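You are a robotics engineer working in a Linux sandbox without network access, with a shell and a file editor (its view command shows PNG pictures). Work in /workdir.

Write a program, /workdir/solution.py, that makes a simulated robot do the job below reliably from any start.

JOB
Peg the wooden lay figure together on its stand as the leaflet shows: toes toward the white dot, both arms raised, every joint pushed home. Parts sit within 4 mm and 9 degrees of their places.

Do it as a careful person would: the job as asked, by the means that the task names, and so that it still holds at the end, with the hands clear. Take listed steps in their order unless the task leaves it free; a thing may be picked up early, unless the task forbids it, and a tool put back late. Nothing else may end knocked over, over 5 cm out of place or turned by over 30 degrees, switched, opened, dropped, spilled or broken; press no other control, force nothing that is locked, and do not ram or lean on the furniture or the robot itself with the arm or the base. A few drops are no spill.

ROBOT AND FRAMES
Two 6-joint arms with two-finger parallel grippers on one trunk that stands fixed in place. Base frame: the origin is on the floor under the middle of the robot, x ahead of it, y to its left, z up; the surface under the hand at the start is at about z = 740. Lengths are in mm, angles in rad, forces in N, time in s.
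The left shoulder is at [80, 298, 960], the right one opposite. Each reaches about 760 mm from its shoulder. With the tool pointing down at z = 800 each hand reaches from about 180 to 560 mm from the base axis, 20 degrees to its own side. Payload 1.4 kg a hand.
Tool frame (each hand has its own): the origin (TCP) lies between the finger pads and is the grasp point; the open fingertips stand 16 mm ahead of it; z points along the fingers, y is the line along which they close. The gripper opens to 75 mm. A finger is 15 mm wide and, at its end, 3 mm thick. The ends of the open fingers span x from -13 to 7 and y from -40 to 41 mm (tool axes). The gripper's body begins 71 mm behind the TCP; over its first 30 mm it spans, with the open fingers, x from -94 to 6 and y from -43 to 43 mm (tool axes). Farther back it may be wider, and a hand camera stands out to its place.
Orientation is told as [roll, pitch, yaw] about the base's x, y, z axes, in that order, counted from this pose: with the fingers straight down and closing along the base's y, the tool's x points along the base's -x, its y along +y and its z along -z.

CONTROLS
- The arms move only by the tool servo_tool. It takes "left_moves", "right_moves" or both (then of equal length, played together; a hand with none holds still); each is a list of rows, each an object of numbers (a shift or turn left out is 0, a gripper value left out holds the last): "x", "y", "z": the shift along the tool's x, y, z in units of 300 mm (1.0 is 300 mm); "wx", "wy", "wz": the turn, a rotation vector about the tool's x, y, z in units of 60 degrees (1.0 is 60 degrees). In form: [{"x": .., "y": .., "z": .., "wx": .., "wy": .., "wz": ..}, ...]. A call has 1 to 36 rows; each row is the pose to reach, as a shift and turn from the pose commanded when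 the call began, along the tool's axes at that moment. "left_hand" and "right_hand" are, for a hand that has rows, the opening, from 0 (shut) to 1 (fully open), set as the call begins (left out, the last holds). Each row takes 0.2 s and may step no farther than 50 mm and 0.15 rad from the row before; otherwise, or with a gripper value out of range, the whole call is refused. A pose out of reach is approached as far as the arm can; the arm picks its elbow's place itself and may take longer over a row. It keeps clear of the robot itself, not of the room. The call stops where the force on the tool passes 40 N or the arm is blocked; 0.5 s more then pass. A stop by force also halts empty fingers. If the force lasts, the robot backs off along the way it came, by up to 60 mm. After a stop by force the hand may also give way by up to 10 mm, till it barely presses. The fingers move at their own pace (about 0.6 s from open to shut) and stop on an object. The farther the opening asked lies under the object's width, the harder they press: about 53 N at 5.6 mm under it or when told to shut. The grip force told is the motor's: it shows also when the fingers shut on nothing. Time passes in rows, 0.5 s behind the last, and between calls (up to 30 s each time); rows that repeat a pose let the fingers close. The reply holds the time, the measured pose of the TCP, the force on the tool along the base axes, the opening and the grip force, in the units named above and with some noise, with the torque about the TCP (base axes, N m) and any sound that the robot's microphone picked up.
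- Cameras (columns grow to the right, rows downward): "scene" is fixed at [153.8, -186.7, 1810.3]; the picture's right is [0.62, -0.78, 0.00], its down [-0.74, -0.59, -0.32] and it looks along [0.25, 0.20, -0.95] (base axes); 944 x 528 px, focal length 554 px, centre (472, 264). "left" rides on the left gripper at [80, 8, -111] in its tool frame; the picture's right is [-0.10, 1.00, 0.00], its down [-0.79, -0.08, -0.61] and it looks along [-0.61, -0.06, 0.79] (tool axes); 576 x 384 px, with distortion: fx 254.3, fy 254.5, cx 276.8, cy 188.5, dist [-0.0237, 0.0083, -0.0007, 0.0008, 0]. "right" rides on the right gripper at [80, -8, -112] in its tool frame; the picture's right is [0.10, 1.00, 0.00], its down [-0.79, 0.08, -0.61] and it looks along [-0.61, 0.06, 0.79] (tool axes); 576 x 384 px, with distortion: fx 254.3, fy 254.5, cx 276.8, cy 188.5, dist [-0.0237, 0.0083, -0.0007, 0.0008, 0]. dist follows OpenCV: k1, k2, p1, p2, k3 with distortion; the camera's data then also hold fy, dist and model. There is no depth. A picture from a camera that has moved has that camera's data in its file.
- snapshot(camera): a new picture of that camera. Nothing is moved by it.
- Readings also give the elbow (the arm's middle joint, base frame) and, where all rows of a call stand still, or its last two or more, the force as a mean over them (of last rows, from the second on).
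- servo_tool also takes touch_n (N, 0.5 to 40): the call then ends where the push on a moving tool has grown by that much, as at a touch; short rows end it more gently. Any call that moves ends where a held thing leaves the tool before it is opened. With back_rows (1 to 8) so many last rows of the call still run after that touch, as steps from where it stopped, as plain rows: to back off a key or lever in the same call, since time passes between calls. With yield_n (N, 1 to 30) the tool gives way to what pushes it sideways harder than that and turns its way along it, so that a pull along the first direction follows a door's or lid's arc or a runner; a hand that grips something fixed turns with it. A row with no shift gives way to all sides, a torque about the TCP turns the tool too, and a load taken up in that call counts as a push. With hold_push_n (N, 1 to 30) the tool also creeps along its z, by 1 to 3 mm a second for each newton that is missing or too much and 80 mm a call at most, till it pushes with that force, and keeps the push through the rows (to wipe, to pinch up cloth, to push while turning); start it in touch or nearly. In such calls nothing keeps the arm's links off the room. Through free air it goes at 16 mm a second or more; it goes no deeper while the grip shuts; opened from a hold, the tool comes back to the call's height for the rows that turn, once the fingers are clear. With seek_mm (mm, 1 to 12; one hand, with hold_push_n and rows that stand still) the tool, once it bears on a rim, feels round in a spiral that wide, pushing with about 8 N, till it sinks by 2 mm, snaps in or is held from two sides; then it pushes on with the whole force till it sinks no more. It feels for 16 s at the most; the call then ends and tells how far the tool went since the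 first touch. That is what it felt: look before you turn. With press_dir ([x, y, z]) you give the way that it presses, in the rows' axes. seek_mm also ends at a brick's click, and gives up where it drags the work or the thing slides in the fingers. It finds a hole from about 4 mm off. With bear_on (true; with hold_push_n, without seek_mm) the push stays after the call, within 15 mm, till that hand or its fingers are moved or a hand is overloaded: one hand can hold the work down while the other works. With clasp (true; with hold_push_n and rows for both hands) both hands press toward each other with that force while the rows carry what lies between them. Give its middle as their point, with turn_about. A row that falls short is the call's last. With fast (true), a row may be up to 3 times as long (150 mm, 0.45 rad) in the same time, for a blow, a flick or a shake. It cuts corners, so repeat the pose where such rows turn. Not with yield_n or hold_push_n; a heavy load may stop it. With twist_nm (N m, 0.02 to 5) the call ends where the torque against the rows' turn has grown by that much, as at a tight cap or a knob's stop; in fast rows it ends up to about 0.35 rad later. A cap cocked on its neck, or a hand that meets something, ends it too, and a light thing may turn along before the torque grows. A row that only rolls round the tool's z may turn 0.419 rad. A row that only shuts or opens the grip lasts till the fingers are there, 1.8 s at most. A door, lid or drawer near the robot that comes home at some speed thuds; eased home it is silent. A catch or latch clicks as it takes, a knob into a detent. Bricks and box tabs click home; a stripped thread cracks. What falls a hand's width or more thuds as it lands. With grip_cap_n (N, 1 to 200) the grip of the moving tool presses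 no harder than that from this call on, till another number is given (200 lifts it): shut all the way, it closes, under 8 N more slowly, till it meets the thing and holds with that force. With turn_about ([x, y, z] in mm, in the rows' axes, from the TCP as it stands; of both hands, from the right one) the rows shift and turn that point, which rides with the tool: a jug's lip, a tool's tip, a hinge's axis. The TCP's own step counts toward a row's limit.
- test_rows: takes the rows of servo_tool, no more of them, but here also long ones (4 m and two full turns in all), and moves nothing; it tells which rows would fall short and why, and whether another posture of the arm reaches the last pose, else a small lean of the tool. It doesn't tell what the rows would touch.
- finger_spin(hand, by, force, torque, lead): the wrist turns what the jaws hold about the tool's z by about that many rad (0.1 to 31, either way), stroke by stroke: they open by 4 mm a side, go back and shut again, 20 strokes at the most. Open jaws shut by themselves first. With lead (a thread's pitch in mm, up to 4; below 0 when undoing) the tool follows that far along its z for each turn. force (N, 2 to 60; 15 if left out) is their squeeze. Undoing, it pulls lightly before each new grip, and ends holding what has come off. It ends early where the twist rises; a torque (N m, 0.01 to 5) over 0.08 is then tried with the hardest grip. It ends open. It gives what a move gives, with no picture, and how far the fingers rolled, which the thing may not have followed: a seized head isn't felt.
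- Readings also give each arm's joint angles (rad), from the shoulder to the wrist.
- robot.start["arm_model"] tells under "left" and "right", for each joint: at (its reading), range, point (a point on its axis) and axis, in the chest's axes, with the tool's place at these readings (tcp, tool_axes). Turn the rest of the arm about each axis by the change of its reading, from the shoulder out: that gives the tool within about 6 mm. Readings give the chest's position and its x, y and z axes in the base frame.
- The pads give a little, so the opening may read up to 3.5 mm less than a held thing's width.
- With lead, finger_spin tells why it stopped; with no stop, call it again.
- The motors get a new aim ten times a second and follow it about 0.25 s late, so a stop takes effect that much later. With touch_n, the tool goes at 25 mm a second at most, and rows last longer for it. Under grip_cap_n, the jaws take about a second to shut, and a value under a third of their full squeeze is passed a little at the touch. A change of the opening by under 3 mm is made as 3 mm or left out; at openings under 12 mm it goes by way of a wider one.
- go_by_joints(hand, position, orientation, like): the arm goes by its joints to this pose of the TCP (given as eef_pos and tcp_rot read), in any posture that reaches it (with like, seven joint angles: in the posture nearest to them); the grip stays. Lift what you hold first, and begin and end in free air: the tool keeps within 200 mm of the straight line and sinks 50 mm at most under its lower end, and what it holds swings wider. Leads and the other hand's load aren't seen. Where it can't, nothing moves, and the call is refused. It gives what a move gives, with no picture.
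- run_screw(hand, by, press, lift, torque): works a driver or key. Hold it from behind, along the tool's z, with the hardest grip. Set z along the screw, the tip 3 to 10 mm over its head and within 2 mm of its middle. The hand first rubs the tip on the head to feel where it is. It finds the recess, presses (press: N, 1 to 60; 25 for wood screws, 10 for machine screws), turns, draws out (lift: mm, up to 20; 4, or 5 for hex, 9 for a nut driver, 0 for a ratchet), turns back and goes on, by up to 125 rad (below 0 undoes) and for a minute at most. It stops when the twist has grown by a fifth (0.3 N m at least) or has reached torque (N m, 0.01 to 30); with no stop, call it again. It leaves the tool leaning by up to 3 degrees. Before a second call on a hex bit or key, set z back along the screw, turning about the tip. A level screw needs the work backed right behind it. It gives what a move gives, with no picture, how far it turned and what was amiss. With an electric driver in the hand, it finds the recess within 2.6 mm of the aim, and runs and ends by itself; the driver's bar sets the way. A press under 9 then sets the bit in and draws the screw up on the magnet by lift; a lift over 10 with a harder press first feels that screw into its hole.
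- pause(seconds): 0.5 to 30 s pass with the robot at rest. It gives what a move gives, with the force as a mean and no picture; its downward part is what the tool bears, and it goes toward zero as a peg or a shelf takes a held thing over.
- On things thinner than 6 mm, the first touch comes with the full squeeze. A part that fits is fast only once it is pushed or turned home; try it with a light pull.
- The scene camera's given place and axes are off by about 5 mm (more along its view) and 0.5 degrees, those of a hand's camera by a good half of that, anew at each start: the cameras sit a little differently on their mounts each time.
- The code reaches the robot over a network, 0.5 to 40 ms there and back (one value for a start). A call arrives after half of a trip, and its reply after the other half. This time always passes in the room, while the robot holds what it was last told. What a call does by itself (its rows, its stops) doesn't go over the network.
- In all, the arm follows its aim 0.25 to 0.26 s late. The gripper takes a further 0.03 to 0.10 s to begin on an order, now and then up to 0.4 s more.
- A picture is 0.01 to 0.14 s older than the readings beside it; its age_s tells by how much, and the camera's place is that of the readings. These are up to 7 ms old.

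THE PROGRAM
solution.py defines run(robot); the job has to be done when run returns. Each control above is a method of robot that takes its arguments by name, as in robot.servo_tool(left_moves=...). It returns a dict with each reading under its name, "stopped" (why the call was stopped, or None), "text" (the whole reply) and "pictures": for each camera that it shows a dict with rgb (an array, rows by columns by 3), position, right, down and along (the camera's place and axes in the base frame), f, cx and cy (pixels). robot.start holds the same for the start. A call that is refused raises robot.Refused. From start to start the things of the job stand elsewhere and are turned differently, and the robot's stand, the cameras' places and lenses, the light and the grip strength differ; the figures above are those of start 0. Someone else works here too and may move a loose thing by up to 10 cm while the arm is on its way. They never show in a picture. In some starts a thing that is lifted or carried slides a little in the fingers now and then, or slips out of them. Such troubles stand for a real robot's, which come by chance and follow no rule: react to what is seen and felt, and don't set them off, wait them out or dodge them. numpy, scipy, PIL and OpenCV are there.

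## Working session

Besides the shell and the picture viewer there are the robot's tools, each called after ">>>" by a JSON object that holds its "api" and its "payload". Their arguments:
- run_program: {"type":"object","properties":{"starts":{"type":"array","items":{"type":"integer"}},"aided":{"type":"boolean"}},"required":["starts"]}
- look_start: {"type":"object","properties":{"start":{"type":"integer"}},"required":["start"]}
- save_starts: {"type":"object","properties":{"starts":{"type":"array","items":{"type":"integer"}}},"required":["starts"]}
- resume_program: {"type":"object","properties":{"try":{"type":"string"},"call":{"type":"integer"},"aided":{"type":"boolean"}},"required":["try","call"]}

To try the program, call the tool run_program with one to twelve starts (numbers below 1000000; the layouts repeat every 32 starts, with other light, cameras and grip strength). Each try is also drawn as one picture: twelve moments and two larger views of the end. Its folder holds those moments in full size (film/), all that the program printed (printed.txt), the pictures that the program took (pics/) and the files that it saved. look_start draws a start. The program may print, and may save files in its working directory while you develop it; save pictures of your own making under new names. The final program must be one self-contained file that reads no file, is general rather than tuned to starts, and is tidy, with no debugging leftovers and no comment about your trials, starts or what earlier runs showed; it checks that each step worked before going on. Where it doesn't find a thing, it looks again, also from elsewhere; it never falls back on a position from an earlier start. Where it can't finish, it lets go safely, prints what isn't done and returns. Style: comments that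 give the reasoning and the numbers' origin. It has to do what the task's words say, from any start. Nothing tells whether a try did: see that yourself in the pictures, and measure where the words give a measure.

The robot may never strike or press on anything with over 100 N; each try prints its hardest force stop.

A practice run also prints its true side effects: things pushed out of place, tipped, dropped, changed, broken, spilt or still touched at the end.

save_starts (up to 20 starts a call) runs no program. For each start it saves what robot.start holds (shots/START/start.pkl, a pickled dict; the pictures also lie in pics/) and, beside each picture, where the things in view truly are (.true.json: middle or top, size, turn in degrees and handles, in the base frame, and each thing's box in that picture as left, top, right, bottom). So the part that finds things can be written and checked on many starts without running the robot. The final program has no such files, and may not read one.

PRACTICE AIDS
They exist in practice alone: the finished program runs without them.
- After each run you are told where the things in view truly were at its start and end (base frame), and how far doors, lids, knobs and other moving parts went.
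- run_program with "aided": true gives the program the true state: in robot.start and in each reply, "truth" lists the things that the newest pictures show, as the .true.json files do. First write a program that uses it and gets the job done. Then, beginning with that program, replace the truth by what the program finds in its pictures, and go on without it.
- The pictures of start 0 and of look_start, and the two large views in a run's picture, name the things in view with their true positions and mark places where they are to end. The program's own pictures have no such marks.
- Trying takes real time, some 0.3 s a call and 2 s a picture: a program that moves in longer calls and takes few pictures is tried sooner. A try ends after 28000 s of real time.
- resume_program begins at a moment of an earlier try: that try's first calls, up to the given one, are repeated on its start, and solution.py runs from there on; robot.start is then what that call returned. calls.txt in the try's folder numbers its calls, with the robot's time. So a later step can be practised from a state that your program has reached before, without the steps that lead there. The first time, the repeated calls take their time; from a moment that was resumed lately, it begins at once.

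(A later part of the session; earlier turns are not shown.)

```bash
cd /workdir; cat src/s5s_search.py
```

```text
# ---------------------------------------------------------------------------------------------
# Searching for parts: likely spots on the ground, then every shape and pose at each spot
# ---------------------------------------------------------------------------------------------

# Outlines are stored for 400 directions of sight (10 degrees apart), edges for 16 directions.
SIGHTS = Rotation.from_euler('yz', np.c_[np.arccos(np.linspace(-.9975, .9975, 400)), np.arange(400) * 2.39996]).as_matrix()
EDGE_WAYS = np.c_[np.cos(np.arange(16) * np.pi / 8), np.sin(np.arange(16) * np.pi / 8)]
# What an outline point scores where the picture can't tell.
UNSEEN = 0.3
# The share of an outline that lies on edges is 0.6 to 0.95 for a part that is there, else under 0.4.
THERE = 0.5
# The leaflet is an A3 sheet that leans back; the middle of its lower edge lies near this place.
LEAFLET = shift(123, -240, TABLE_Z) @ turn(1, 30 * DEG)


def off_mat(points):
    """How far the points lie outside the mat's edge; below zero they lie on it."""
    return box_distance(points[..., :2], MAT_LOW, MAT_HIGH)


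def ground(points):
    """The height of the stand's top, the mat or the table under the points."""
    return np.where(norm(points[..., :2]) < 56, 20, np.where(off_mat(points) < 0, 0, TABLE_Z))


def cover(view, bodies):
    """Marks the pixels that the grippers and these bodies take; the search passes over them."""
    mask = np.zeros(view.rgb.shape[:2], np.uint8)
    for body in view.screens + [body for body in bodies if view.shows(body.centre, body.shape.radius)]:
        for local in (view.local(carry(body.pose, piece.corners)) for piece in body.shape.pieces):
            if (local[:, 2] > 15).sum() > 2:
                uv = np.clip(view.pixels(local[local[:, 2] > 15]), -3000, 3000)
                cv2.fillConvexPoly(mask, cv2.convexHull(uv.round().astype(np.int32)), 1)
    view.covered = cv2.dilate(mask, np.ones((3, 3), np.uint8)) > 0
    view.cache.pop('edges', None)


def edge_maps(view):
    """For each outward direction: how well (0 to 255) a pixel does as the outline of something wooden."""
    if 'edges' not in view.cache:
        image, warm = view.smooth, view.warmth
        gain = np.sqrt(80 / (image.mean(2, keepdims=True) + 10))
        dx, dy = (cv2.Sobel(image, cv2.CV_32F, *order, scale=1 / 8) * gain for order in ((1, 0), (0, 1)))
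        dx, dy = (np.dstack([d.mean(2), 2 * (d - d.mean(2, keepdims=True))]) for d in (dx, dy))
        xx, xy, yy = (dx * dx).sum(2), (dx * dy).sum(2), (dy * dy).sum(2)
        strength = np.clip((np.sqrt(xx + yy) - 2) / 6, 0, 1) / (xx + yy + 1e-3) ** 5
        maps = []
        for c, s in EDGE_WAYS.astype(np.float32):
            inner, outer = (np.roll(warm, (round(k * s), round(k * c)), (0, 1)) for k in (2, -2))
            wooden = np.clip(inner / 0.06, 0, 1) * np.clip((inner - outer + 0.12) / 0.06, 0, 1)
            edges = (255 * wooden * strength * (c * c * xx + 2 * c * s * xy + s * s * yy) ** 5).astype(np.uint8)
            wide = cv2.dilate(edges, np.ones((3, 3), np.uint8))
            maps.append(np.pad(np.where(view.covered, np.uint8(255 * UNSEEN), cv2.blur(wide, (3, 3))), 1,
                               constant_values=255 * UNSEEN))
        view.cache['edges'] = np.array(maps)
    return view.cache['edges']


@functools.cache
def template(shape, k):
    """32 points of the shape's outline and their normals, as seen along one of the SIGHTS."""
    right, down, along = SIGHTS[k].T
    view = View(dict(rgb=np.zeros((400, 400, 0)), f=600, cx=200, cy=200, right=right, down=down, along=along,
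                     position=shape.centre - 250 * along))
    points, normals, _ = visible_outline(view, Body(shape, np.eye(4)), [], 4)
    return np.c_[points, normals @ [right, down]][np.linspace(0, len(points) - 1, 32).round().astype(int)]


def scores(shape, poses, shifts, views):
    """How well (0 to 1) the outline lies on edges, for each pose moved by each shift."""
    found = []
    for view in views:
        local = inv(view.pose) @ poses
        centres = carry(local, shape.centre[None])[:, 0]
        sights = (np.einsum('nji,nj->ni', local[:, :3, :3], centres) @ SIGHTS[:, :, 2].T).argmax(1)
        outlines = np.array([template(shape, k) for k in sights])
        points = carry(local, outlines[..., :3])
        uv = view.pixels(points)
        normals = view.pixels(points + outlines[..., 3:] @ np.swapaxes(local[:, :3, :3], 1, 2)) - uv
        ways = np.round(np.arctan2(normals[..., 1], normals[..., 0]) * 8 / np.pi).astype(int) % 16
        # The maps have a frame of one pixel, which stands for all that lies outside the picture.
        flow = np.dstack([view.flow(points.reshape(-1, 3)) @ view.pose[:3, :3].T, uv.reshape(-1, 2) + 1.5])
        moves = np.c_[shifts, np.ones(len(shifts))].T.astype(np.float32)
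        u, v = (np.clip(flow[:, i].astype(np.float32) @ moves, 0, view.size[i] + 1).astype(np.int32) for i in (0, 1))
        maps = edge_maps(view)
        hits = maps.take((ways.reshape(-1, 1).astype(np.int32) * maps.shape[1] + v) * maps.shape[2] + u)
        found.append(hits.reshape(len(poses), 32, -1).sum(1, np.uint16) / (32 * 255))
    # Another part may hide this one in some pictures.
    return np.sort(found, 0)[len(found) // 4:].mean(0)


def best_of(shape, poses, shifts, views):
    table = scores(shape, poses, shifts, views)
    k, j = np.unravel_index(table.argmax(), table.shape)
    return table[k, j], shift(*shifts[j]) @ poses[k]


def scatter_search(body, views):
    """Tries random poses within the body's spread, ever closer to the best: a wider catch than fit() has."""
    random = np.random.default_rng(0)
    for scale in (1, 0.5, 0.25):
        turns, shifts = (random.normal(size=(count, 6)) * body.spread * scale for count in (120, 100))
        turns[0] = turns[:, :3] = shifts[0] = 0
        poses = shift(*body.centre) @ motion(turns) @ shift(*-body.centre) @ body.pose
        body.pose = best_of(body.shape, poses, shifts[:, :3], views)[1]


def refit(body, views, others, keep_views=False):
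    """Fits a body; where that fails, once more from the best pose within twice its spread."""
    wide = Body(body.shape, body.pose, 2 * body.spread)
    fit([body], views, others)
    if body.support < 0.65:
        scatter_search(wide, views)
        wide.spread = body.spread
        fit([wide], views, [other for other in others if other is not body])
        if wide.support > body.support + 0.1:
            body.pose = wide.pose
    fit([body], views, others, (2.5, 1.5), keep_views)


def find_leaflet(views):
    """The leaflet's pose, by the step from white to not white along its lower and side edges."""
    rim = np.array([(0, y, 0, 0, 0, 1) for y in range(-195, 196, 30)] +
                   [(0, s * 210, z, 0, -s, 0) for z in range(10, 130, 15) for s in (1, -1)])
    points = np.r_[rim[:, :3] + 3 * rim[:, 3:], rim[:, :3] - 3 * rim[:, 3:]]
    whites = [np.where(view.covered, np.nan, np.log(view.smooth.min(2) + 10)) for view in views]
    best = np.zeros(3)
    for steps in ((6, 8, 2.5), (1.5, 1, .5)):
        options = best + grid(range(-4, 5), range(-14, 15), range(-3, 4)) * steps
        poses = placed(turn(2, options[:, 2] * DEG), LEAFLET[:3, 3] + options * [1, 1, 0]) @ placed(LEAFLET, 0)
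        contrast = 0
        for view, white in zip(views, whites):
            uv = view.project(carry(poses, points))
            inner, outer = np.split(np.where(view.inside(uv), sample(white, uv), np.nan), 2, 1)
            contrast = contrast + np.nansum(np.clip(inner - outer, -.5, .5), 1)
        best = options[contrast.argmax()]
    return poses[contrast.argmax()]


def leaflet_box(pose, front=4, side=4):
    """The room that the leaflet and its prop take, with a margin: a frame and two corners in it."""
    return inv(pose), np.array([-front, -210 - side, -10]), np.array([150, 210 + side, 300 + front])


def likely_spots(views):
    """Places, 3 mm apart, where the ground looks unlike its surroundings in most pictures."""
    xs, ys = np.arange(-290, 271, 3.), np.arange(-520, 521, 3.)
    plane = grid(xs, ys, [0.]).reshape(len(xs), len(ys), 3)
    plane[..., 2] = ground(plane)
    edge, odd = off_mat(plane), []

    def blur(values, where, mm):
        return cv2.GaussianBlur(values * where, (0, 0), mm / 3) / (cv2.GaussianBlur(where * 1., (0, 0), mm / 3) + 1e-3)

    for view in views:
        eye, uv = view.pose[:3, 3], view.project(plane)
        seen = view.inside(uv, 2) & (view.local(plane)[..., 2] > 30) & (norm(plane - eye) < 520)
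        seen &= sample(cv2.dilate(view.covered.astype(np.uint8), np.ones((5, 5), np.uint8)), uv) == 0
        table = seen & (edge > 3) & (off_mat(eye + (plane - eye) * eye[2] / (eye[2] - TABLE_Z)) > 3)
        # On the mat a part shows by its colour, on the table by its shading, which the grain lacks.
        light = np.log(sample(view.smooth, uv).mean(2) + 10)
        unlike = np.where(table, abs(light - blur(light, table, 14)) / 0.2, (sample(view.warmth, uv) + 0.02) / 0.15)
        odd.append(np.where(seen, blur(np.clip(unlike, 0, 1), table | seen & (edge < -3), 5), np.inf))
    count = np.isfinite(odd).sum(0)
    odd = np.take_along_axis(np.sort(odd, 0), count[None] // 3, 0)[0]
    return plane[cv2.dilate(((count > 1) & (odd > 0.25)).astype(np.uint8), np.ones((5, 5), np.uint8)) > 0]


@functools.cache
def resting_poses(shape, lying):
    """The ways of standing (and lying) on level ground, with yaws so close that no end is 3.5 mm off."""
    poses = []
    for rest in shape.rests if lying else shape.rests[:1]:
        period = 2 * np.pi if rest[2, 2] < 0.9 else shape.period
        count = int(np.ceil(period * shape.radius / 7)) or 1
        poses.append(turn(2, np.arange(count) * period / count) @ rest)
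    return np.concatenate(poses)


def nearest_views(views, point, count):
    """The closest pictures that show a point."""
    near = [view for view in views if view.shows(point, -12) and not view.covered[tuple(view.project(point)[::-1].astype(int))]]
    return sorted(near, key=lambda view: norm(view.pose[:3, 3] - point))[:count]


def guesses(shapes, spots, views, lying):
    """For each shape and each 36 mm square of spots, the best pose there as (score, body)."""
    squares = np.unique(spots[:, :2] // 36, axis=0, return_inverse=True)[1].ravel()
    for square in np.unique(squares):
        some = spots[squares == square]
        middle = some.mean(0)
        near = nearest_views(views, middle + 15 * UP, 5)
        for shape in shapes if len(near) > 1 else ():
            poses = resting_poses(shape, lying)
            stances = [(poses, some, (2, 2, .6, 1, 1, 6))]
            # A wide part on the mat's edge leans by about 17 degrees, with its outer end on the table.
            brink = some[(off_mat(some) > -3) & (off_mat(some) < shape.radius)]
            if lying and len(brink) and shape.radius > 26:
                outward = np.r_[middle[:2] - np.clip(middle[:2], MAT_LOW + 60, MAT_HIGH - 60), 0]
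                outward = np.sign(outward) * (abs(outward) == abs(outward).max())
                stances.append((motion(np.r_[0, 0, 0, 17 * np.cross(UP, outward)]) @ poses,
                                np.c_[brink[:, :2], -np.tan(17 * DEG) * off_mat(brink)], (3, 3, 2, 6, 6, 8)))
            for poses, places, spread in stances:
                score, pose = best_of(shape, shift(*middle) @ poses, places - middle, near)
                if score > 0.33:
                    yield score, Body(shape, pose, spread)


def overlap(a, b):
    return norm(a.centre - b.centre) < a.shape.radius + b.shape.radius and \
        (cdist(a.balls[:, :3], b.balls[:, :3]) < a.balls[:, 3:] + b.balls[:, 3] - 5).any()


def find_parts(wanted, views, known, spots, lying, enough):
    """Looks for the wanted shapes (as often as each is listed) at the spots that known bodies leave free.

    The best guesses are fitted in turn. One with enough support is taken at once unless a rival at
    its place explains more; the others are returned as well, the best first."""
    wanted, found, doubtful = list(wanted), [], []
    for view in views:
        cover(view, [body for body in known if body.shape is not STAND])
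    low = np.concatenate([body.balls[body.balls[:, 2] < 50] for body in known])
    spots = spots[(cdist(spots[:, :2], low[:, :2]) > low[:, 3]).all(1)]
    queue = sorted(guesses(list(dict.fromkeys(wanted)), spots, views, lying), key=lambda guess: -guess[0])

    def possible(body):
        return body.shape in wanted and not any(overlap(body, other) for other in known + found)

    for _ in range(12 + 2 * len(wanted)):
        queue = [guess for guess in queue if possible(guess[1])]
        if not queue:
            break
        rivals = [guess for guess in queue if guess[0] > 0.75 * queue[0][0] and
                  norm(guess[1].centre - queue[0][1].centre) < 25][:3]
        queue = [guess for guess in queue if guess not in rivals]
        for _, body in rivals:
            near = nearest_views(views, body.centre, 6)
            if near:
                scatter_search(body, near)
                fit([body], near, known + found, (3.5, 2.5, 1.5, 1.5))
        best = max((body for _, body in rivals), key=merit)
        if best.support > enough and possible(best):
            found.append(best)
            wanted.remove(best.shape)
        else:
            doubtful.append(best)
    return found, sorted(filter(possible, doubtful), key=merit, reverse=True)


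def merit(body):
    return (body.support - 0.4) * np.sqrt(body.points)
```

```bash
cd /workdir; cat src/s6_hand.py
```

```text
# ---------------------------------------------------------------------------------------------
# The arms: their bulk, and moving them despite soft, sticky joints
# ---------------------------------------------------------------------------------------------

def ball_row(a, b, radius, count):
    return np.c_[np.linspace(a, b, count), np.full(count, radius)]


# A finger is a wedge. By its z in the tool frame: how far it reaches toward -x, and its thickness.
WEDGE_Z = (-50, -42, -31, -22, -11, 0, 10, 16)
WEDGE_X = (-94, -66, -52, -44, -34, -24, -15, -8)
WEDGE_THICK = (23.5, 21, 16, 12.5, 8.2, 5.7, 3.8, 3)
# Balls (x, y, z, radius) that cover the links, by joint frame, as seen with the other hand's camera.
LINK_BALLS = {1: ball_row((0, 0, 60), (0, 0, 264), 46, 5),
              2: ball_row((-50, 0, 40), (-60, 0, 245), 42, 6),
              3: np.array([(0, 0, 35, 42), (-48, 0, 68, 44), (-78, 0, 68, 44)]),
              6: np.r_[ball_row((-45, 0, -100), (-45, 0, -185), 32, 4), [(-85, 0, -93, 20)],
                       ball_row((-5, 0, -120), (65, 0, -120), 12, 5)]}
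CAMERA_BALL = np.array([84, 8, -119, 17])
# The plate that both arms stand on, in the base frame, with 10 mm to spare.
TRUNK_LOW, TRUNK_HIGH = np.array([-200, -445, 790]), np.array([178, 445, 880])

# The stand's disc and the ring of blocks that hold it: radius and height.
STAND_TIERS = ((65, 20), (84, 8))
# A run-up that takes each joint through its play and moves the tool by a few mm.
RUN_UP = np.array([.4, .25, .25, .5, .6, .8]) * DEG
SIDEWAYS = np.array([True, False, False, False, True, True])


def jaw_distance(p, opening, solid=False):
    """The distance of points, in the tool frame, from the fingers and the gripper's front; with
    solid, the room between the fingers counts as theirs."""
    x, z, out = p[..., 0], p[..., 2], abs(p[..., 1]) - opening / 2
    beyond = np.stack([np.maximum(x - 6.5, 0.75 * (np.interp(z, WEDGE_Z, WEDGE_X) - x)),
                       np.maximum(-out - 99 * solid, 0.94 * (out - np.interp(z, WEDGE_Z, WEDGE_THICK))),
                       np.maximum(z - 16.5, -60 - z)], -1)
    finger = norm(np.maximum(beyond, 0)) + np.minimum(beyond.max(-1), 0)
    wide = max(45, opening / 2 + 24)
    return np.minimum(finger, box_distance(p, np.array([-96, -wide, -86]), np.array([7, wide, -49])))


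@functools.lru_cache(64)
def jaw_points(opening, across=2):
    """Points along the edges of the fingers and the gripper's front; with more across, on the faces too."""
    half, wide = opening / 2, max(45, opening / 2 + 24)
    points = [(x, s * (half + y), z) for z, back, thick in zip(WEDGE_Z, WEDGE_X, WEDGE_THICK)
              for x in np.linspace(6.5, back, across) for y in (0, thick) for s in (1, -1) if y or z > -20]
    return np.array(points + list(itertools.product((-96, -45, 7), (-wide, 0, wide), (-49, -86))), float)


@functools.cache
def jaw_shape(opening, whole):
    """The gripper as it hides things in pictures: its fingers and front, or the whole of it."""
    points = jaw_points(opening)
    pieces = [points[(points[:, 1] * s > 0) & (points[:, 2] > -45)] for s in (1, -1)]
    pieces.append(points[points[:, 2] < -45])
    if whole:
        pieces += [block((-80, -34, -215), (-10, 34, -86)), block((-10, -25, -138), (102, 25, -100))]
    return Shape('gripper', 0, [], *[Piece(corners, OTHER) for corners in pieces])


def subdivide(path, step, swing):
    """The joint path with points between, at most step mm and swing rad apart at the tool."""
    path = np.asarray(path)
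    out = [path[:1]]
    for a, b in zip(path[:-1], path[1:]):
        tools = forward(np.linspace(a, b, 9))
        moves = gap(tools[:-1], tools[1:])
        size = max(8 * norm(moves[:, :3]).max() / step, 8 * norm(moves[:, 3:]).max() * DEG / swing,
                   abs(b - a).max() / (1.3 * swing))
        out.append(np.linspace(a, b, int(np.ceil(max(size, 1))) + 1)[1:])
    return np.concatenate(out)


class Hand:
    """One arm. It is moved by true joint angles, which become rows for the robot's own kinematics."""

    def __init__(self, robot, name):
        self.robot, self.name, self.side = robot, name, SIDE[name]
        self.cal = Calibration(self.side)
        first_joint = robot.start['arm_model'][name]['point'][0]
        self.base = shift(*np.round(robot.start['chest position']) + [first_joint[0], first_joint[1], 0])
        self.command = self.told_pose(robot.start)
        self.reading = np.r_[backward(inv(self.base) @ self.command), np.zeros(6)]
        # How far each joint stops short of its command, going down and going up; learnt while moving.
        self.friction = np.tile(np.array([.2, .25, .25, .6, .55, .6]) * DEG, (2, 1))
        self.astray, self.lens = False, View(robot.start['pictures'][name])
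        # The part in the fingers, and its pose in the tool frame.
        self.held = self.hold = None
        self.note(robot.start)

    def told_pose(self, reply):
        M = shift(*reply[self.name + '_eef_pos'])
        M[:3, :3] = Rotation.from_euler('xyz', reply[self.name + '_tcp_rot']).as_matrix() @ np.diag([-1, 1, -1])
        return M

    def leaned(self, reading, q):
        """The reading after the motors have gone to q: they cross their play before the links follow."""
        return np.r_[q, np.clip(reading[6:] + (q - reading[:6]) / self.cal.play, -1, 1)]

    def note(self, reply):
        a, s = reply[self.name + '_joint angles'], -self.side
        q = np.array([s * a[0], a[1], a[3], a[4], s * (a[5] - np.pi / 2), s * a[6]])
        by_pose = backward(inv(self.base) @ self.told_pose(reply))
        self.reading = self.leaned(self.reading, (q + by_pose) / 2 if abs(q - by_pose).max() < 0.005 else q)
        self.angles = list(a)
        self.width = reply[self.name + '_grip_width']
        self.squeeze = reply[self.name + '_finger_force']
        self.force = np.array(reply[self.name + '_force'], float)

    @property
    def joints(self):
        return self.cal.joints(self.reading)

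    @property
    def pose(self):
        return self.cal.tool(self.joints)

    @property
    def load(self):
        """The held part as balls in the tool frame."""
        return np.zeros((0, 4)) if self.held is None else moved_balls(self.hold, self.held.shape.balls)

    @property
    def from_base(self):
        return self.cal.root @ inv(self.base)

    def look(self, picture=None):
        """A new picture, placed by the calibration. Its camera data are the finest reading there is."""
        view = View(picture or self.robot.snapshot(camera=self.name)['pictures'][self.name])
        self.reading = self.leaned(self.reading, backward(inv(self.base) @ view.told @ inv(nominal_mount(self.side))))
        view.hand, view.reading, view.opening = self, self.reading, self.width
        self.cal.place(view)
        return view

    def balls(self, joints):
        frames = link_frames(joints)
        balls = [(frames[k], b) for k, b in LINK_BALLS.items()] + [(frames[6], CAMERA_BALL[None] * [1, self.side, 1, 1])]
        return (np.concatenate([carry(self.cal.root @ F, b[:, :3]) for F, b in balls], -2),
                np.concatenate([b[:, 3] for _, b in balls]))

    def bulk(self, joints=None):
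        """The whole arm and its load as balls, for the other arm to keep away from."""
        joints = self.joints if joints is None else joints
        centres, radii = self.balls(joints)
        jaws = jaw_points(self.width)
        at_tool = np.r_[np.c_[jaws, np.full(len(jaws), 8.)], self.load]
        return np.r_[np.c_[centres, radii], moved_balls(self.cal.tool(joints), at_tool)]

    def send(self, commands, opening=None):
        """Plays motor angles, one set to a row; returns the last reply."""
        options = {} if opening is None else {self.name + '_hand': float(np.clip(opening / 75, 0, 1))}
        commands = subdivide(np.r_[backward(inv(self.base) @ self.command)[None], commands], 48, 0.145)[1:]
        poses = self.base @ forward(commands)
        for first in range(0, len(poses), 36):
            batch = poses[first:first + 36]
            rows = [dict(zip(('x', 'y', 'z', 'wx', 'wy', 'wz'), map(float, v)))
                    for v in gap(self.command, batch) / [300, 300, 300, 60, 60, 60]]
            reply = self.robot.servo_tool(**{self.name + '_moves': rows}, **options)
            self.command = self.told_pose(reply) if 'pose is now the measured' in reply['text'] else batch[-1]
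            if 'out of reach' in reply['text'] and not reply['stopped']:
                self.command, self.astray = self.told_pose(reply), True
                reply['stopped'] = 'out of reach'
            if reply['stopped']:
                break
        return reply

    def anchor(self):
        """Rows count from the commanded pose, which is not told after a row fell short. This sets it."""
        self.astray = False
        angles = Rotation.from_matrix(self.command[:3, :3] @ np.diag([-1, 1, -1])).as_euler('xyz')
        try:
            self.note(self.robot.go_by_joints(hand=self.name, position=self.command[:3, 3].tolist(),
                                              orientation=angles.tolist(), like=self.angles))
        except self.robot.Refused:
            self.astray = True

    def plan_motors(self, path):
        """For each step of a path: the command that overcomes friction and play, and the reading to come."""
        reading, joints, commands = self.reading, self.joints, []
        for goal, bend in zip(path, self.cal.bend(path)):
            way = np.clip((goal - joints) / (0.04 * DEG), -1, 1)
            lean = reading[6:] + abs(way) * (np.sign(way) - reading[6:])
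            reading, joints = np.r_[goal - bend + self.cal.play * lean, lean], goal
            commands.append(reading[:6] + way * np.where(way > 0, self.friction[1], self.friction[0]))
        return np.array(commands), reading, way

    def follow(self, rows, opening=None, learn=True):
        """Goes through true joint angles, one set to a row, and comes to rest at the last."""
        commands, expected, way = self.plan_motors(rows)
        reply = self.send(np.r_[commands, commands[-1:]], opening)
        if not reply['stopped']:
            self.reading = expected
        self.note(reply)
        if self.held is not None and self.width < 2:
            raise Trouble(f'the {self.held.shape.name} has left the {self.name} hand')
        if reply['stopped']:
            raise Trouble(f'the {self.name} arm {reply["stopped"]}')
        short = (expected[:6] - self.reading[:6]) * way
        if learn and abs(short).max() < DEG:
            self.friction += 0.2 * short * np.array([way < -0.9, way > 0.9])

    def line(self, goal, spacing):
        """The joint path along the straight line to a tool pose."""
        start = self.pose
        way = gap(start, goal)
        count = int(np.ceil(max(norm(way[:3]) / spacing, norm(way[3:]) / 4, 1)))
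        path = self.cal.solve(start @ motion(way * np.linspace(0, 1, count + 1)[1:, None]))
        if slack(path).min() < -0.05:
            raise Trouble(f'the {self.name} arm does not reach')
        return path

    def move(self, goal, spacing=12., learn=True):
        self.follow(self.line(goal, spacing), learn=learn)

    def creep(self, goal, way):
        """A short move in free air that ends with each joint going the given way. Play and friction
        then act alike each time, so what a picture has told of the arm's error goes on holding."""
        joints = self.line(goal, np.inf)[-1]
        self.follow(joints - np.outer([1, 1, 0.4, 0], way * RUN_UP))

    def slide(self, goal, spacing=2.5):
        """A slow move along a peg. The joints that set the tool sideways don't turn back across
        their play for the sake of a fraction of a millimetre."""
        path, joints = self.line(goal, spacing), self.joints
        held_back = SIDEWAYS & ((path[-1] - joints) * self.reading[6:] < 0) & (abs(path[-1] - joints) < RUN_UP / 2)
        self.follow(np.where(held_back, joints, path), learn=False)

    def set_opening(self, opening):
        """Moves the fingers alone: a row that stands still lasts until they are there."""
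        reply = self.send(backward(inv(self.base) @ self.command)[None], opening)
        self.note(reply)


class Space:
    """What one arm has to keep clear of: balls, the table, the mat, the leaflet and the trunk."""

    def __init__(self, hand, balls, leaflet):
        self.hand, self.balls = hand, balls
        self.boxes = [(np.eye(4), np.array([-900, -900, -100]), np.array([900, 900, TABLE_Z])),
                      (np.eye(4), np.r_[MAT_LOW, -100], np.r_[MAT_HIGH, 0]),
                      (inv(hand.from_base), TRUNK_LOW, TRUNK_HIGH),
                      leaflet]

    def clearance(self, joints, opening, load=None, solid=True, walls=True):
        """The least distance (mm) for each posture. The load is balls in the tool frame.

        The calibration is poorer away from the fingers, so the links count as 4 mm nearer."""
        hand = self.hand
        least = np.empty(len(joints))
        for first in range(0, len(joints), 400):
            some = joints[first:first + 400]
            tools = hand.cal.tool(some)
            centres, radii = hand.balls(some)
            radii = radii + 4
            # The upper arm's five balls stand on the trunk.
            points, sizes = np.concatenate([centres[:, 5:], carry(tools, jaw_points(opening))], 1), radii[5:]
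            sizes = np.r_[sizes, np.zeros(points.shape[1] - len(sizes))]
            if load is not None:
                held = carry(tools, load[:, :3])
                centres, radii = np.concatenate([centres, held], 1), np.r_[radii, load[:, 3]]
                points, sizes = np.concatenate([points, held], 1), np.r_[sizes, load[:, 3]]
            found = [np.full(len(some), 100.)]
            if walls:
                found += [(box_distance(carry(M, points), low, high) - sizes).min(1) for M, low, high in self.boxes]
                found += [(np.maximum(norm(points[..., :2]) - radius, points[..., 2] - top) - sizes).min(1)
                          for radius, top in STAND_TIERS]
            near = cKDTree(points.reshape(-1, 3)[::2]).query(self.balls[:, :3])[0] - self.balls[:, 3]
            balls = self.balls[(near < 110) | (self.balls[:, 2] > 150)]
            if len(balls):
                found.append((jaw_distance(carry(inv(tools), balls[:, :3]), opening, solid) - balls[:, 3]).min(1))
                square = (centres ** 2).sum(-1)[..., None] + (balls[:, :3] ** 2).sum(-1) - 2 * centres @ balls[:, :3].T
                found.append((np.sqrt(np.maximum(square, 0)) - radii[:, None] - balls[:, 3]).min((1, 2)))
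            least[first:first + 400] = np.min(found, 0)
        return least

    def free(self, path, opening, load, margin):
        """Whether a joint path keeps the margin; near its ends it may be as tight as they are."""
        path = subdivide(path, 7, 0.04)
        if self.clearance(path[3::6], opening, load).min(initial=0) < -15:
            return False
        room = self.clearance(path, opening, load)
        steps = np.arange(len(path))
        allowed = np.minimum(margin, np.minimum(room[0] - 0.7 + 0.8 * steps, room[-1] - 0.7 + 0.8 * steps[::-1]))
        return (room >= allowed).all()

    def route(self, start, goal, opening, load, margin):
        """A joint path between two postures: straight if that is free, else the shortest detour found."""
        if self.free([start, goal], opening, load, margin):
            return np.array([start, goal])
        cal, random = self.hand.cal, np.random.default_rng(0)

        def retreats(joints):
            """Postures near an end: higher up, drawn back along the fingers, and so on."""
            tool = cal.tool(joints)
            moves = np.r_[[UP * d for d in (40, 90, 150)], [-tool[:3, 2] * d for d in (50, 110)],
                          random.normal(0, 50, (30, 3)) + 30 * UP - 40 * tool[:3, 2]]
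            options = cal.solve(placed(np.tile(tool, (len(moves), 1, 1)), tool[:3, 3] + moves))
            options = options[slack(options) > 0.03]
            options = (q for q in options[self.clearance(options, opening, load) > margin + 4]
                       if self.free([joints, q], opening, load, margin))
            return [joints] + list(itertools.islice(options, 7))

        folded = [None] + [np.array([q1, -0.2, 1.9, 0.9, 0, (start[5] + goal[5]) / 2])
                           for q1 in ((start[0] + goal[0]) / 2, start[0], goal[0], 0.3 * self.hand.side)]
        paths = [np.array([q for q in (start, a, via, b, goal) if q is not None])
                 for a, via, b in itertools.product(retreats(start), folded, retreats(goal))]
        paths.sort(key=lambda path: norm(np.diff(path, axis=0) * [2, 2, 1.5, 1, 1, .7]).sum())
        for path in paths[1:]:
            path = path[np.r_[True, abs(np.diff(path, axis=0)).max(1) > 0]]
            if self.clearance((path[1:] + path[:-1]) / 2, opening, load).min() > 0 and \
                    self.free(path, opening, load, margin):
                return path
        return None

    def paced(self, path, opening, load):
        """Rows along a route. The arm trails its rows and so cuts corners: it goes slowly where there
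        is little room, and each corner gets a row of its own."""
        rows = []
        for leg in zip(path[:-1], path[1:]):
            fine = subdivide(leg, 4, 0.0125)
            pace = np.clip(self.clearance(fine, opening, load) / 4.5, 3, 10)
            times = np.r_[0, np.cumsum(1 / pace[1:])]
            shares = np.interp(np.linspace(0, times[-1], int(times[-1]) + 2)[1:], times, np.linspace(0, 1, len(fine)))
            rows += list(leg[0] + np.outer(np.r_[shares, 1], leg[1] - leg[0]))
        return np.array(rows[:-1])
```

```bash
cd /workdir; cat src/s7_plan.py src/s8_bench.py
```

```text
# ---------------------------------------------------------------------------------------------
# Choosing a grasp that serves where a part is and where it has to go
# ---------------------------------------------------------------------------------------------

HEADINGS = np.arange(24) * 15 * DEG
PITCHES = np.arange(-60, 151, 7.5) * DEG
# Where a part's grip lies on the pads (x and z in the tool frame), and what that costs: low parts
# need the very tip, which holds less well.
PADS = ((-4, 4, 0.), (0, 9, 0.5), (2, 12, 1.2))
# The open fingers are this much wider than the part; the narrow one is for the figure and tight places.
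WIDE, NARROW = 20., 11.
# How far the tool stands back before and after a grasp, and how far a part is first lifted.
BACK, LIFT = 55., 34.
# What it costs to put a part down and take it again, and to pass it to the other hand.
STOPOVER, HANDOVER = 4., 7.

# Grasps by variant and heading: tool poses in the part's frame, each variant's width, and costs.
Grasps = collections.namedtuple('Grasps', 'tools widths costs')
# One stretch of a part's way: the hand takes it by the grasp and brings it to the pose. In a handover
# that pose is in the air, and the relay is the other hand's stretch from there.
Leg = collections.namedtuple('Leg', 'cost hand grasp width opening pose relay', defaults=[None] * 6)
NO_WAY = Leg(np.inf)


@functools.cache
def grasps(shape):
    found = []
    for (point, closing, width, rank), (x, z, cost), pitch in itertools.product(shape.grips, PADS, PITCHES):
        G = shift(*point if np.ndim(point) else point * UP) @ tool_axes(HEADINGS, pitch) @ shift(-x, 0, -z)
        fits = jaw_distance(carry(inv(G), shape.corners), width).min(1) > -1.2
        if closing is not None:
            fits &= abs(G[:, :3, 1] @ closing) > 0.99
        if fits.any():
            found.append((G, width, np.where(fits, cost + rank, np.inf)))
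    return Grasps(*map(np.array, zip(*found)))


def with_extra(shape, tools, widths, costs):
    """The shape's grasps and some more. The headings of these are the turns that leave the part alike."""
    alike = np.where(abs(wrap(HEADINGS, shape.period or HEADINGS[1])) < 1e-6, 0, np.inf)
    extra = turn(2, HEADINGS) @ np.reshape(tools, (-1, 1, 4, 4)), widths, np.add.outer(costs, alike)
    return Grasps(*map(np.concatenate, zip(grasps(shape), extra)))


def backed(tools, distance):
    """The tool drawn back from a part, halfway between upward and along the fingers."""
    return placed(tools, tools[..., :3, 3] + distance * unit(UP - tools[..., :3, 2]))


class Station:
    """What each grasp of a part costs one hand at one pose. Reach is worked out for all of them at
    once, clearance only for those that come into question."""

    def __init__(self, space, body, choice, on_figure=False):
        self.space, self.hand, self.body, self.on_figure = space, space.hand, body, on_figure
        self.tools, self.widths = body.pose @ choice.tools, choice.widths
        self.cost, self.checked = np.full(choice.costs.shape, np.inf), np.zeros(choice.costs.shape, bool)
        self.openings = np.zeros(choice.costs.shape)
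        usable = np.isfinite(choice.costs) & (self.tools[..., 2, 2] < 0.4)
        lowest = carry(self.tools[usable], [CAMERA_BALL[:3], (6.5, 0, 16), (-8, 0, 16), (-96, 0, -49)])
        usable[usable] = (lowest[..., 2] - ground(lowest) > [CAMERA_BALL[3] + 4, 1.5, 1.5, 2]).all(-1)
        tools, cost = self.tools[usable], choice.costs[usable] / 2
        room = slack(self.hand.cal.solve(tools))
        # The fingers should close level, and on the figure the camera should look in under the part.
        cost = cost + 8 * np.maximum(abs(tools[:, 2, 1]) - 0.1, 0)
        if on_figure:
            cost = cost + 6 * np.maximum(-(tools[:, 2, :3] @ self.hand.cal.mount[:3, 2]) - 0.3, 0)
        self.cost[usable] = np.where(room > 0.04, cost + 6 * np.maximum(0.3 - room, 0), np.inf)

    def tightness(self, tools, opening):
        """The cost of tight places on the way to these grasps and up from them."""
        way = np.stack([backed(tools, d) for d in (0, 12, 28, BACK)] +
                       [shift(z=z) @ tools for z in (14, 26 if self.on_figure else LIFT)], 1)
        joints, own = self.hand.cal.solve(way), self.body.balls
        room = self.space.clearance(joints.reshape(-1, 6), opening, solid=False).reshape(len(tools), -1).min(1)
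        room = np.minimum(room, self.space.clearance(joints[:, 3], opening))
        local = carry(inv(way[:, :4]), own[:, :3])
        by_itself = np.minimum((jaw_distance(local, opening) - own[:, 3]).min((1, 2)),
                               (jaw_distance(local[:, 3], opening, True) - own[:, 3]).min(1) - 3)
        fine = (room > 1.5) & (by_itself > 1) & (slack(joints).min(1) > 0.01)
        return np.where(fine, 0.04 * np.maximum(10 - room, 0) ** 2, np.inf)

    def check(self, variants, headings):
        fresh = np.zeros_like(self.checked)
        fresh[variants, headings] = True
        fresh &= ~self.checked & np.isfinite(self.cost)
        self.checked |= fresh
        for width in np.unique(self.widths[fresh.any(1)]):
            some = fresh & (self.widths == width)[:, None]
            openings = np.minimum(width + np.array([NARROW] if self.on_figure else [WIDE, NARROW]), 75)
            costs = np.array([self.tightness(self.tools[some], opening) + 1.5 * k for k, opening in enumerate(openings)])
            self.cost[some] += costs.min(0)
            self.openings[some] = openings[costs.argmin(0)]

    def best(self, count, noise=0.):
        """The variants and headings of the cheapest grasps; with noise they are more varied."""
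        noise = noise * np.random.default_rng(0).random(self.cost.shape)
        while True:
            order = np.argsort(self.cost + noise, axis=None)[:count + 50]
            variants, headings = np.unravel_index(order[np.isfinite(self.cost.flat[order])], self.cost.shape)
            if self.checked[variants[:count], headings[:count]].all():
                return variants[:count], headings[:count]
            self.check(variants, headings)


def match(source, goal, thorough):
    """The cheapest grasp for both stations: its cost, its variant and its heading at each. Unless it
    is thorough, the cost is a lower bound."""
    alike = max(round(source.body.shape.period / HEADINGS[1]), 1)
    while True:
        at_goal = goal.cost.reshape(len(goal.cost), -1, alike)
        total = source.cost + np.tile(at_goal.min(1), 24 // alike)
        best = np.argsort(total, axis=None)[:50] if thorough else total.argmin()[None]
        k, a = np.unravel_index(best[np.isfinite(total.flat[best])], total.shape)
        if not len(k):
            return None
        b = at_goal[k, :, a % alike].argmin(1) * alike + a % alike
        if not thorough or source.checked[k[0], a[0]] and goal.checked[k[0], b[0]]:
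            return total[k[0], a[0]], k[0], a[0], b[0]
        source.check(k, a)
        goal.check(k, b)


def meeting(spaces, tools, openings):
    """A pose in the air at which both arms reach their grasps of one part, or None."""
    places = carry(spaces[0].hand.from_base, grid((320, 400), (-110, 0, 110), (910, 1000)))
    poses = np.tile(np.eye(4), (len(places), 250, 1, 1))
    poses[..., :3, :3], poses[..., :3, 3] = Rotation.random(250, 0).as_matrix(), places[:, None]
    poses = poses.reshape(-1, 4, 4)
    joints = [space.hand.cal.solve(poses[:, None] @ tool @ np.array([shift(), shift(z=-BACK)]))
              for space, tool in zip(spaces, tools)]
    room = np.minimum(*[slack(q).min(1) for q in joints])
    for k in np.argsort(-room)[:15]:
        if room[k] > 0.15 and all(space.clearance(q[k], opening).min() > 25
                                  for space, q, opening in zip(spaces, joints, openings)):
            (a, a_radii), (b, b_radii) = (space.hand.balls(q[k, 0]) for space, q in zip(spaces, joints))
            if (cdist(a, b) - a_radii[:, None] - b_radii).min() > 25:
                return poses[k]
    return None


class Planner:
    """Finds how one part gets to its seat: straight, from hand to hand, or by way of places where it
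    is put down and gripped anew."""

    def __init__(self, spaces, part, seats):
        self.spaces, self.part, self.seats = spaces, part, seats
        self.holder = next((space.hand for space in spaces if space.hand.held is part), None)
        self.choice, self.stations = grasps(part.shape), {}
        self.leg = functools.cache(self.leg)
        if self.holder:
            self.choice = with_extra(part.shape, [inv(self.holder.hold)], [self.holder.width + 1.5], [0.])
        elif self.ease() > 3:
            self.choice, self.stations = self.slanted_grasps(), {}

    def station(self, space, body):
        if (space, body) not in self.stations:
            station = self.stations[space, body] = Station(space, body, self.choice, body in self.seats)
            if self.holder and body is self.part:
                station.cost[:], station.checked[:] = np.inf, True
                station.cost[-1, 0] = 0 if space.hand is self.holder else np.inf
            elif self.holder and body not in self.seats and space.hand is not self.holder:
                station.cost[-1] = np.inf
        return self.stations[space, body]

    def ease(self):
        """What the cheapest way of taking the part costs."""
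        stations = [self.station(space, self.part) for space in self.spaces]
        return min(station.cost[station.best(1)].min(initial=np.inf) for station in stations)

    def slanted_grasps(self):
        """In an awkward place a part may only be had with the pads a few degrees off its sides."""
        tools, widths, costs = self.choice
        there, random = self.part.pose @ tools, np.random.default_rng(0)
        variants, headings = np.nonzero(np.isfinite(costs) & (there[..., 2, 2] < -0.3) & (abs(there[..., 2, 1]) < 0.6))
        drawn = random.integers(len(variants), size=6000)
        variants, headings = variants[drawn], headings[drawn]
        slant, tip = random.uniform(-1, 1, (len(drawn), 6)) * [1.5, 0, 1.5, 10, 5, 10], shift(z=10)
        tools = tools[variants, headings] @ tip @ motion(slant) @ inv(tip)
        costs = costs[variants, headings] + 2 + norm(slant[:, [3, 5]]) / 3
        choice = Grasps(tools[:, None], widths[variants], costs[:, None])
        good = np.concatenate([Station(space, self.part, choice).best(8)[0] for space in self.spaces])
        return with_extra(self.part.shape, tools[good], choice.widths[good], costs[good])

    def leg(self, source, goal, thorough):
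        best = NO_WAY
        for space in self.spaces:
            here, there = self.station(space, source), self.station(space, goal)
            cost, variant, a, b = match(here, there, thorough) or (np.inf,) * 4
            if cost < best.cost:
                grasp = self.choice.tools[variant, a]
                best = Leg(cost, space.hand, grasp, self.choice.widths[variant], here.openings[variant, a],
                           there.tools[variant, b] @ inv(grasp))
        for spaces in (self.spaces, self.spaces[::-1]) if goal in self.seats else ():
            here, there = self.station(spaces[0], source), self.station(spaces[1], goal)
            bound = here.cost.min() + there.cost.min() + HANDOVER
            if bound < best.cost:
                best = min(best, self.handover(spaces, here, there) if thorough else Leg(bound), key=lambda leg: leg.cost)
        return best

    def handover(self, spaces, here, there):
        """The cheapest pair of grasps that leave each other room, also while one hand draws back."""
        shape, (k, a), (m, b) = self.part.shape, here.best(50, 5), there.best(60, 4)
        if not len(k) or not len(m):
            return NO_WAY
        turns = [angle for angle in HEADINGS[::3] if abs(wrap(angle, shape.period or HEADINGS[1])) < 1e-6]
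        m, b, turns = np.repeat(m, len(turns)), np.repeat(b, len(turns)), np.tile(turns, len(m))
        tools = self.choice.tools[k, a], turn(2, turns) @ self.choice.tools[m, b]
        widths = self.choice.widths[k], self.choice.widths[m]
        costs = here.cost[k, a][:, None] + there.cost[m, b] + HANDOVER
        tries = 0
        for i, j in zip(*np.unravel_index(np.argsort(costs, axis=None)[:4000], costs.shape)):
            pair, openings = (tools[0][i], tools[1][j]), np.minimum([widths[0][i], widths[1][j]], 75 - NARROW) + NARROW
            if all(jaw_distance(carry(inv(pair[s]) @ pair[1 - s] @ shift(z=-back), jaw_points(openings[1 - s], 4)),
                                openings[s], True).min() > 4 for back in (0, 20, BACK) for s in (0, 1)):
                pose, tries = meeting(spaces, pair, openings), tries + 1
                if pose is not None:
                    return Leg(costs[i, j], here.hand, pair[0], widths[0][i], here.openings[k[i], a[i]], pose,
                               Leg(0, there.hand, pair[1], widths[1][j], openings[1]))
                if tries > 30:
                    break
        return NO_WAY

    def cheapest(self, chains, best=(np.inf, None)):
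        """The cost of the cheapest chain of poses, and that chain."""
        def cost(chain, thorough):
            total = STOPOVER * (len(chain) - 2)
            for source, goal in zip(chain[:-1], chain[1:]):
                total += self.leg(source, goal, thorough).cost if total < best[0] else np.inf
            return total

        for bound, chain in sorted(((cost(chain, False), chain) for chain in chains), key=lambda c: c[0])[:40]:
            if bound >= best[0] - 1:
                break
            best = min(best, (cost(chain, True), chain), key=lambda c: c[0])
        return best

    def stopovers(self):
        """For some free spots on the mat, the poses in which the part could be put down there."""
        shape, balls = self.part.shape, self.spaces[0].balls
        spots = grid(np.arange(-180, 61, 15.), np.arange(-300, 301, 15.))
        apart = cdist(spots, balls[:, :2]) - balls[:, 3]
        # The low pins only have to clear the part itself; the gripper passes over them.
        room = np.where(balls[:, 2] + balls[:, 3] < 9, np.where(apart > shape.radius + 4, np.inf, 0), apart).min(1)
        room = np.minimum(room, norm(spots) - STAND_TIERS[1][0])
        worth = np.where(room > shape.radius + 12, np.minimum(room, 90) - 0.06 * abs(spots[:, 1]), -np.inf)
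        places = []
        while len(places) < 7 and worth.max() > -np.inf:
            spot = spots[worth.argmax()]
            worth[norm(spots - spot) < 75] = -np.inf
            places.append([Body(shape, shift(*spot) @ turn(2, yaw) @ rest)
                           for rest in (shape.rests if self.part.tilt > 0.7 else shape.rests[:1])
                           for yaw in HEADINGS[::2] if yaw < max(shape.period, 0.2) - 0.1 or rest[2, 2] < 0.9])
        return places

    def direct(self, seats=None):
        return self.cheapest([(self.part, seat) for seat in seats or self.seats])

    def indirect(self, best=(np.inf, None)):
        places = self.stopovers()
        best = self.cheapest([(self.part, a, seat) for place in places for a in place for seat in self.seats], best)
        if best[0] == np.inf:
            best = self.cheapest([(self.part, a, b, seat) for place in places
                                  for a, b in itertools.permutations(place, 2) for seat in self.seats])
        return best

    def aside(self):
        """Any way of putting the part down on a free spot."""
        return self.cheapest([(self.part, a) for place in self.stopovers() for a in place])


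# ---------------------------------------------------------------------------------------------
# The bench: what stands where, and getting the arms and their cameras about among it
# ---------------------------------------------------------------------------------------------

# What the survey looks at with the left hand (the right one mirrors it): the place on the mat, the
# distance, and the turn from the arm's own direction and the dip of the line of sight in degrees.
SURVEY = (((-125, 300), 300, 0, 80), ((-125, 260), 300, 45, 58), ((35, 300), 310, 30, 60),
          ((135, 280), 310, -17, 55), ((105, 120), 310, 30, 50), ((-25, 100), 300, -30, 62),
          ((-135, 80), 300, -17, 82), ((-95, 170), 290, -45, 48), ((5, 220), 330, 0, 36))
PIN_BALLS = np.c_[PINS, np.full(len(PINS), 4.)]


def sight(hand, target, distance, heading, dip, below=19 * DEG):
    """Tool poses whose camera sees the target below the fingers, where they hide nothing."""
    heading, dip, distance = np.broadcast_arrays(heading, dip, distance)
    tools = tool_axes(heading, 52.3 * DEG - dip + below)
    way = np.stack([np.cos(heading) * np.cos(dip), np.sin(heading) * np.cos(dip), -np.sin(dip)], -1)
    return placed(tools, target - distance[..., None] * way - tools[..., :3, :3] @ hand.cal.mount[:3, 3])


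class Bench:
    def __init__(self, robot):
        self.robot = robot
        self.hands = [Hand(robot, name) for name in SIDE]
        self.stand = Body(STAND, turn(2, -np.pi / 2), (2, 2, .2, .2, .2, 5))
        self.loose, self.seated, self.yielding = [], {}, False
        self.leaflet = leaflet_box(LEAFLET, 15, 110)
        # Until the survey has found the parts, anything up to a thigh's height may stand anywhere.
        self.unknown = np.c_[grid(np.arange(-260, 260, 80), np.arange(-440, 441, 80), [0]), np.full(84, 90.)]

    def other(self, hand):
        return self.hands[hand is self.hands[0]]

    @property
    def figure(self):
        return [self.stand] + list(self.seated.values())

    def space(self, hand, without=(), alone=False):
        """The room for one arm; alone leaves out the other arm, which can be sent away."""
        balls = [body.balls for body in self.figure + self.loose if body not in without] + [PIN_BALLS, self.unknown]
        if not alone:
            balls.append(self.other(hand).bulk() + [0, 0, 0, 12])
        return Space(hand, np.concatenate(balls), self.leaflet)

    def look(self, hand, picture=None, learn=True):
        """A picture, placed by the arm's calibration and the pins in it, from which the calibration learns."""
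        view, cal, other = hand.look(picture), hand.cal, self.other(hand)
        if hand.width > 74 and len(cal.mount_fits) < 7:
            cal.learn_mount(view)
            cal.place(view)
        view.evidence = match_pins(view, 6 if len(cal.evidence) < 2 else 4) if learn else None
        if view.evidence:
            cal.learn(view.reading, view.evidence)
            cal.place(view)
            apply_evidence(view, view.evidence)
        view.own_jaws = [Body(jaw_shape(round(hand.width), False), inv(cal.mount))]
        view.other_jaws = [Body(jaw_shape(round(other.width), True), other.pose)]
        return view

    def make_room(self, hand, tools):
        """Sends the other arm away if it stands where this one is about to work."""
        other = self.other(hand)
        near = Space(hand, other.bulk(), self.leaflet)
        if other.held is None and near.clearance(hand.cal.solve(np.array(tools)), 75, walls=False).min() < 30:
            self.park(other)

    def travel(self, hand, joints, opening=None):
        """Takes the arm through free air to a posture. The other arm yields if it is in the way."""
        if hand.astray:
            hand.anchor()
        other, width = self.other(hand), max(hand.width, opening or 0)
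        load = None if hand.held is None else moved_balls(hand.hold, hand.held.shape.balls)
        for margin in (16, 16, 10, 5):
            space = self.space(hand)
            path = space.route(hand.joints, joints, width, load, margin)
            if path is not None:
                return hand.follow(space.paced(path, width, load), opening)
            if other.held is None and not self.yielding:
                self.yielding = True
                try:
                    self.park(other)
                except Trouble:
                    pass
                finally:
                    self.yielding = False
        raise Trouble(f'the {hand.name} arm finds no free way')

    def parking(self, hand):
        return hand.cal.solve(hand.from_base @ placed(tool_axes(0.35 * hand.side, 0.2), (255, 390 * hand.side, 1000)))

    def park(self, hand):
        if abs(hand.joints - self.parking(hand)).max() > 0.1:
            self.travel(hand, self.parking(hand))

    def find_board(self, hand):
        """Looks from high up, going by the robot's own frame, until two pictures have shown the pins."""
        views = [self.look(hand, self.robot.start['pictures'][hand.name])]
        for place, heading, pitch in (((330, 230, 1010), -.1, .2), ((380, 150, 1020), -.3, .3),
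                                      ((300, 330, 1000), .1, .2), ((270, 130, 1000), -.4, 0),
                                      ((400, 260, 1010), 0, .1), ((260, 240, 990), -.2, 0)):
            if len(hand.cal.evidence) >= 2:
                break
            tool = placed(tool_axes(heading * hand.side, pitch), np.array(place) * [1, hand.side, 1])
            hand.follow(subdivide([hand.joints, backward(inv(hand.base) @ tool)], 38, 0.11)[1:])
            views.append(self.look(hand))
        if len(hand.cal.evidence) < 2:
            raise Trouble(f'the {hand.name} camera does not find the board')
        hand.follow(subdivide([hand.joints, self.parking(hand)], 38, 0.11)[1:])
        return views

    def survey(self, hand):
        """Pictures of one half of the table from many sides."""
        views = []
        for place, distance, swing, dip in SURVEY:
            target = np.array([place[0], place[1] * hand.side, 0.])
            out = target - hand.cal.root[:3, 3]
            share, change = grid([1, .7, .4, 0], [0, 8, -8, 16, -16]).T
            joints = hand.cal.solve(sight(hand, target, distance, np.arctan2(out[1], out[0]) +
                                          share * swing * hand.side * DEG, (dip + change) * DEG))
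            fine = (slack(joints) > 0.06) & (self.space(hand).clearance(joints, 75) > 15)
            if fine.any():
                try:
                    self.travel(hand, joints[fine.argmax()], 75)
                except Trouble:
                    continue
                views.append(self.look(hand))
        self.park(hand)
        return views
```

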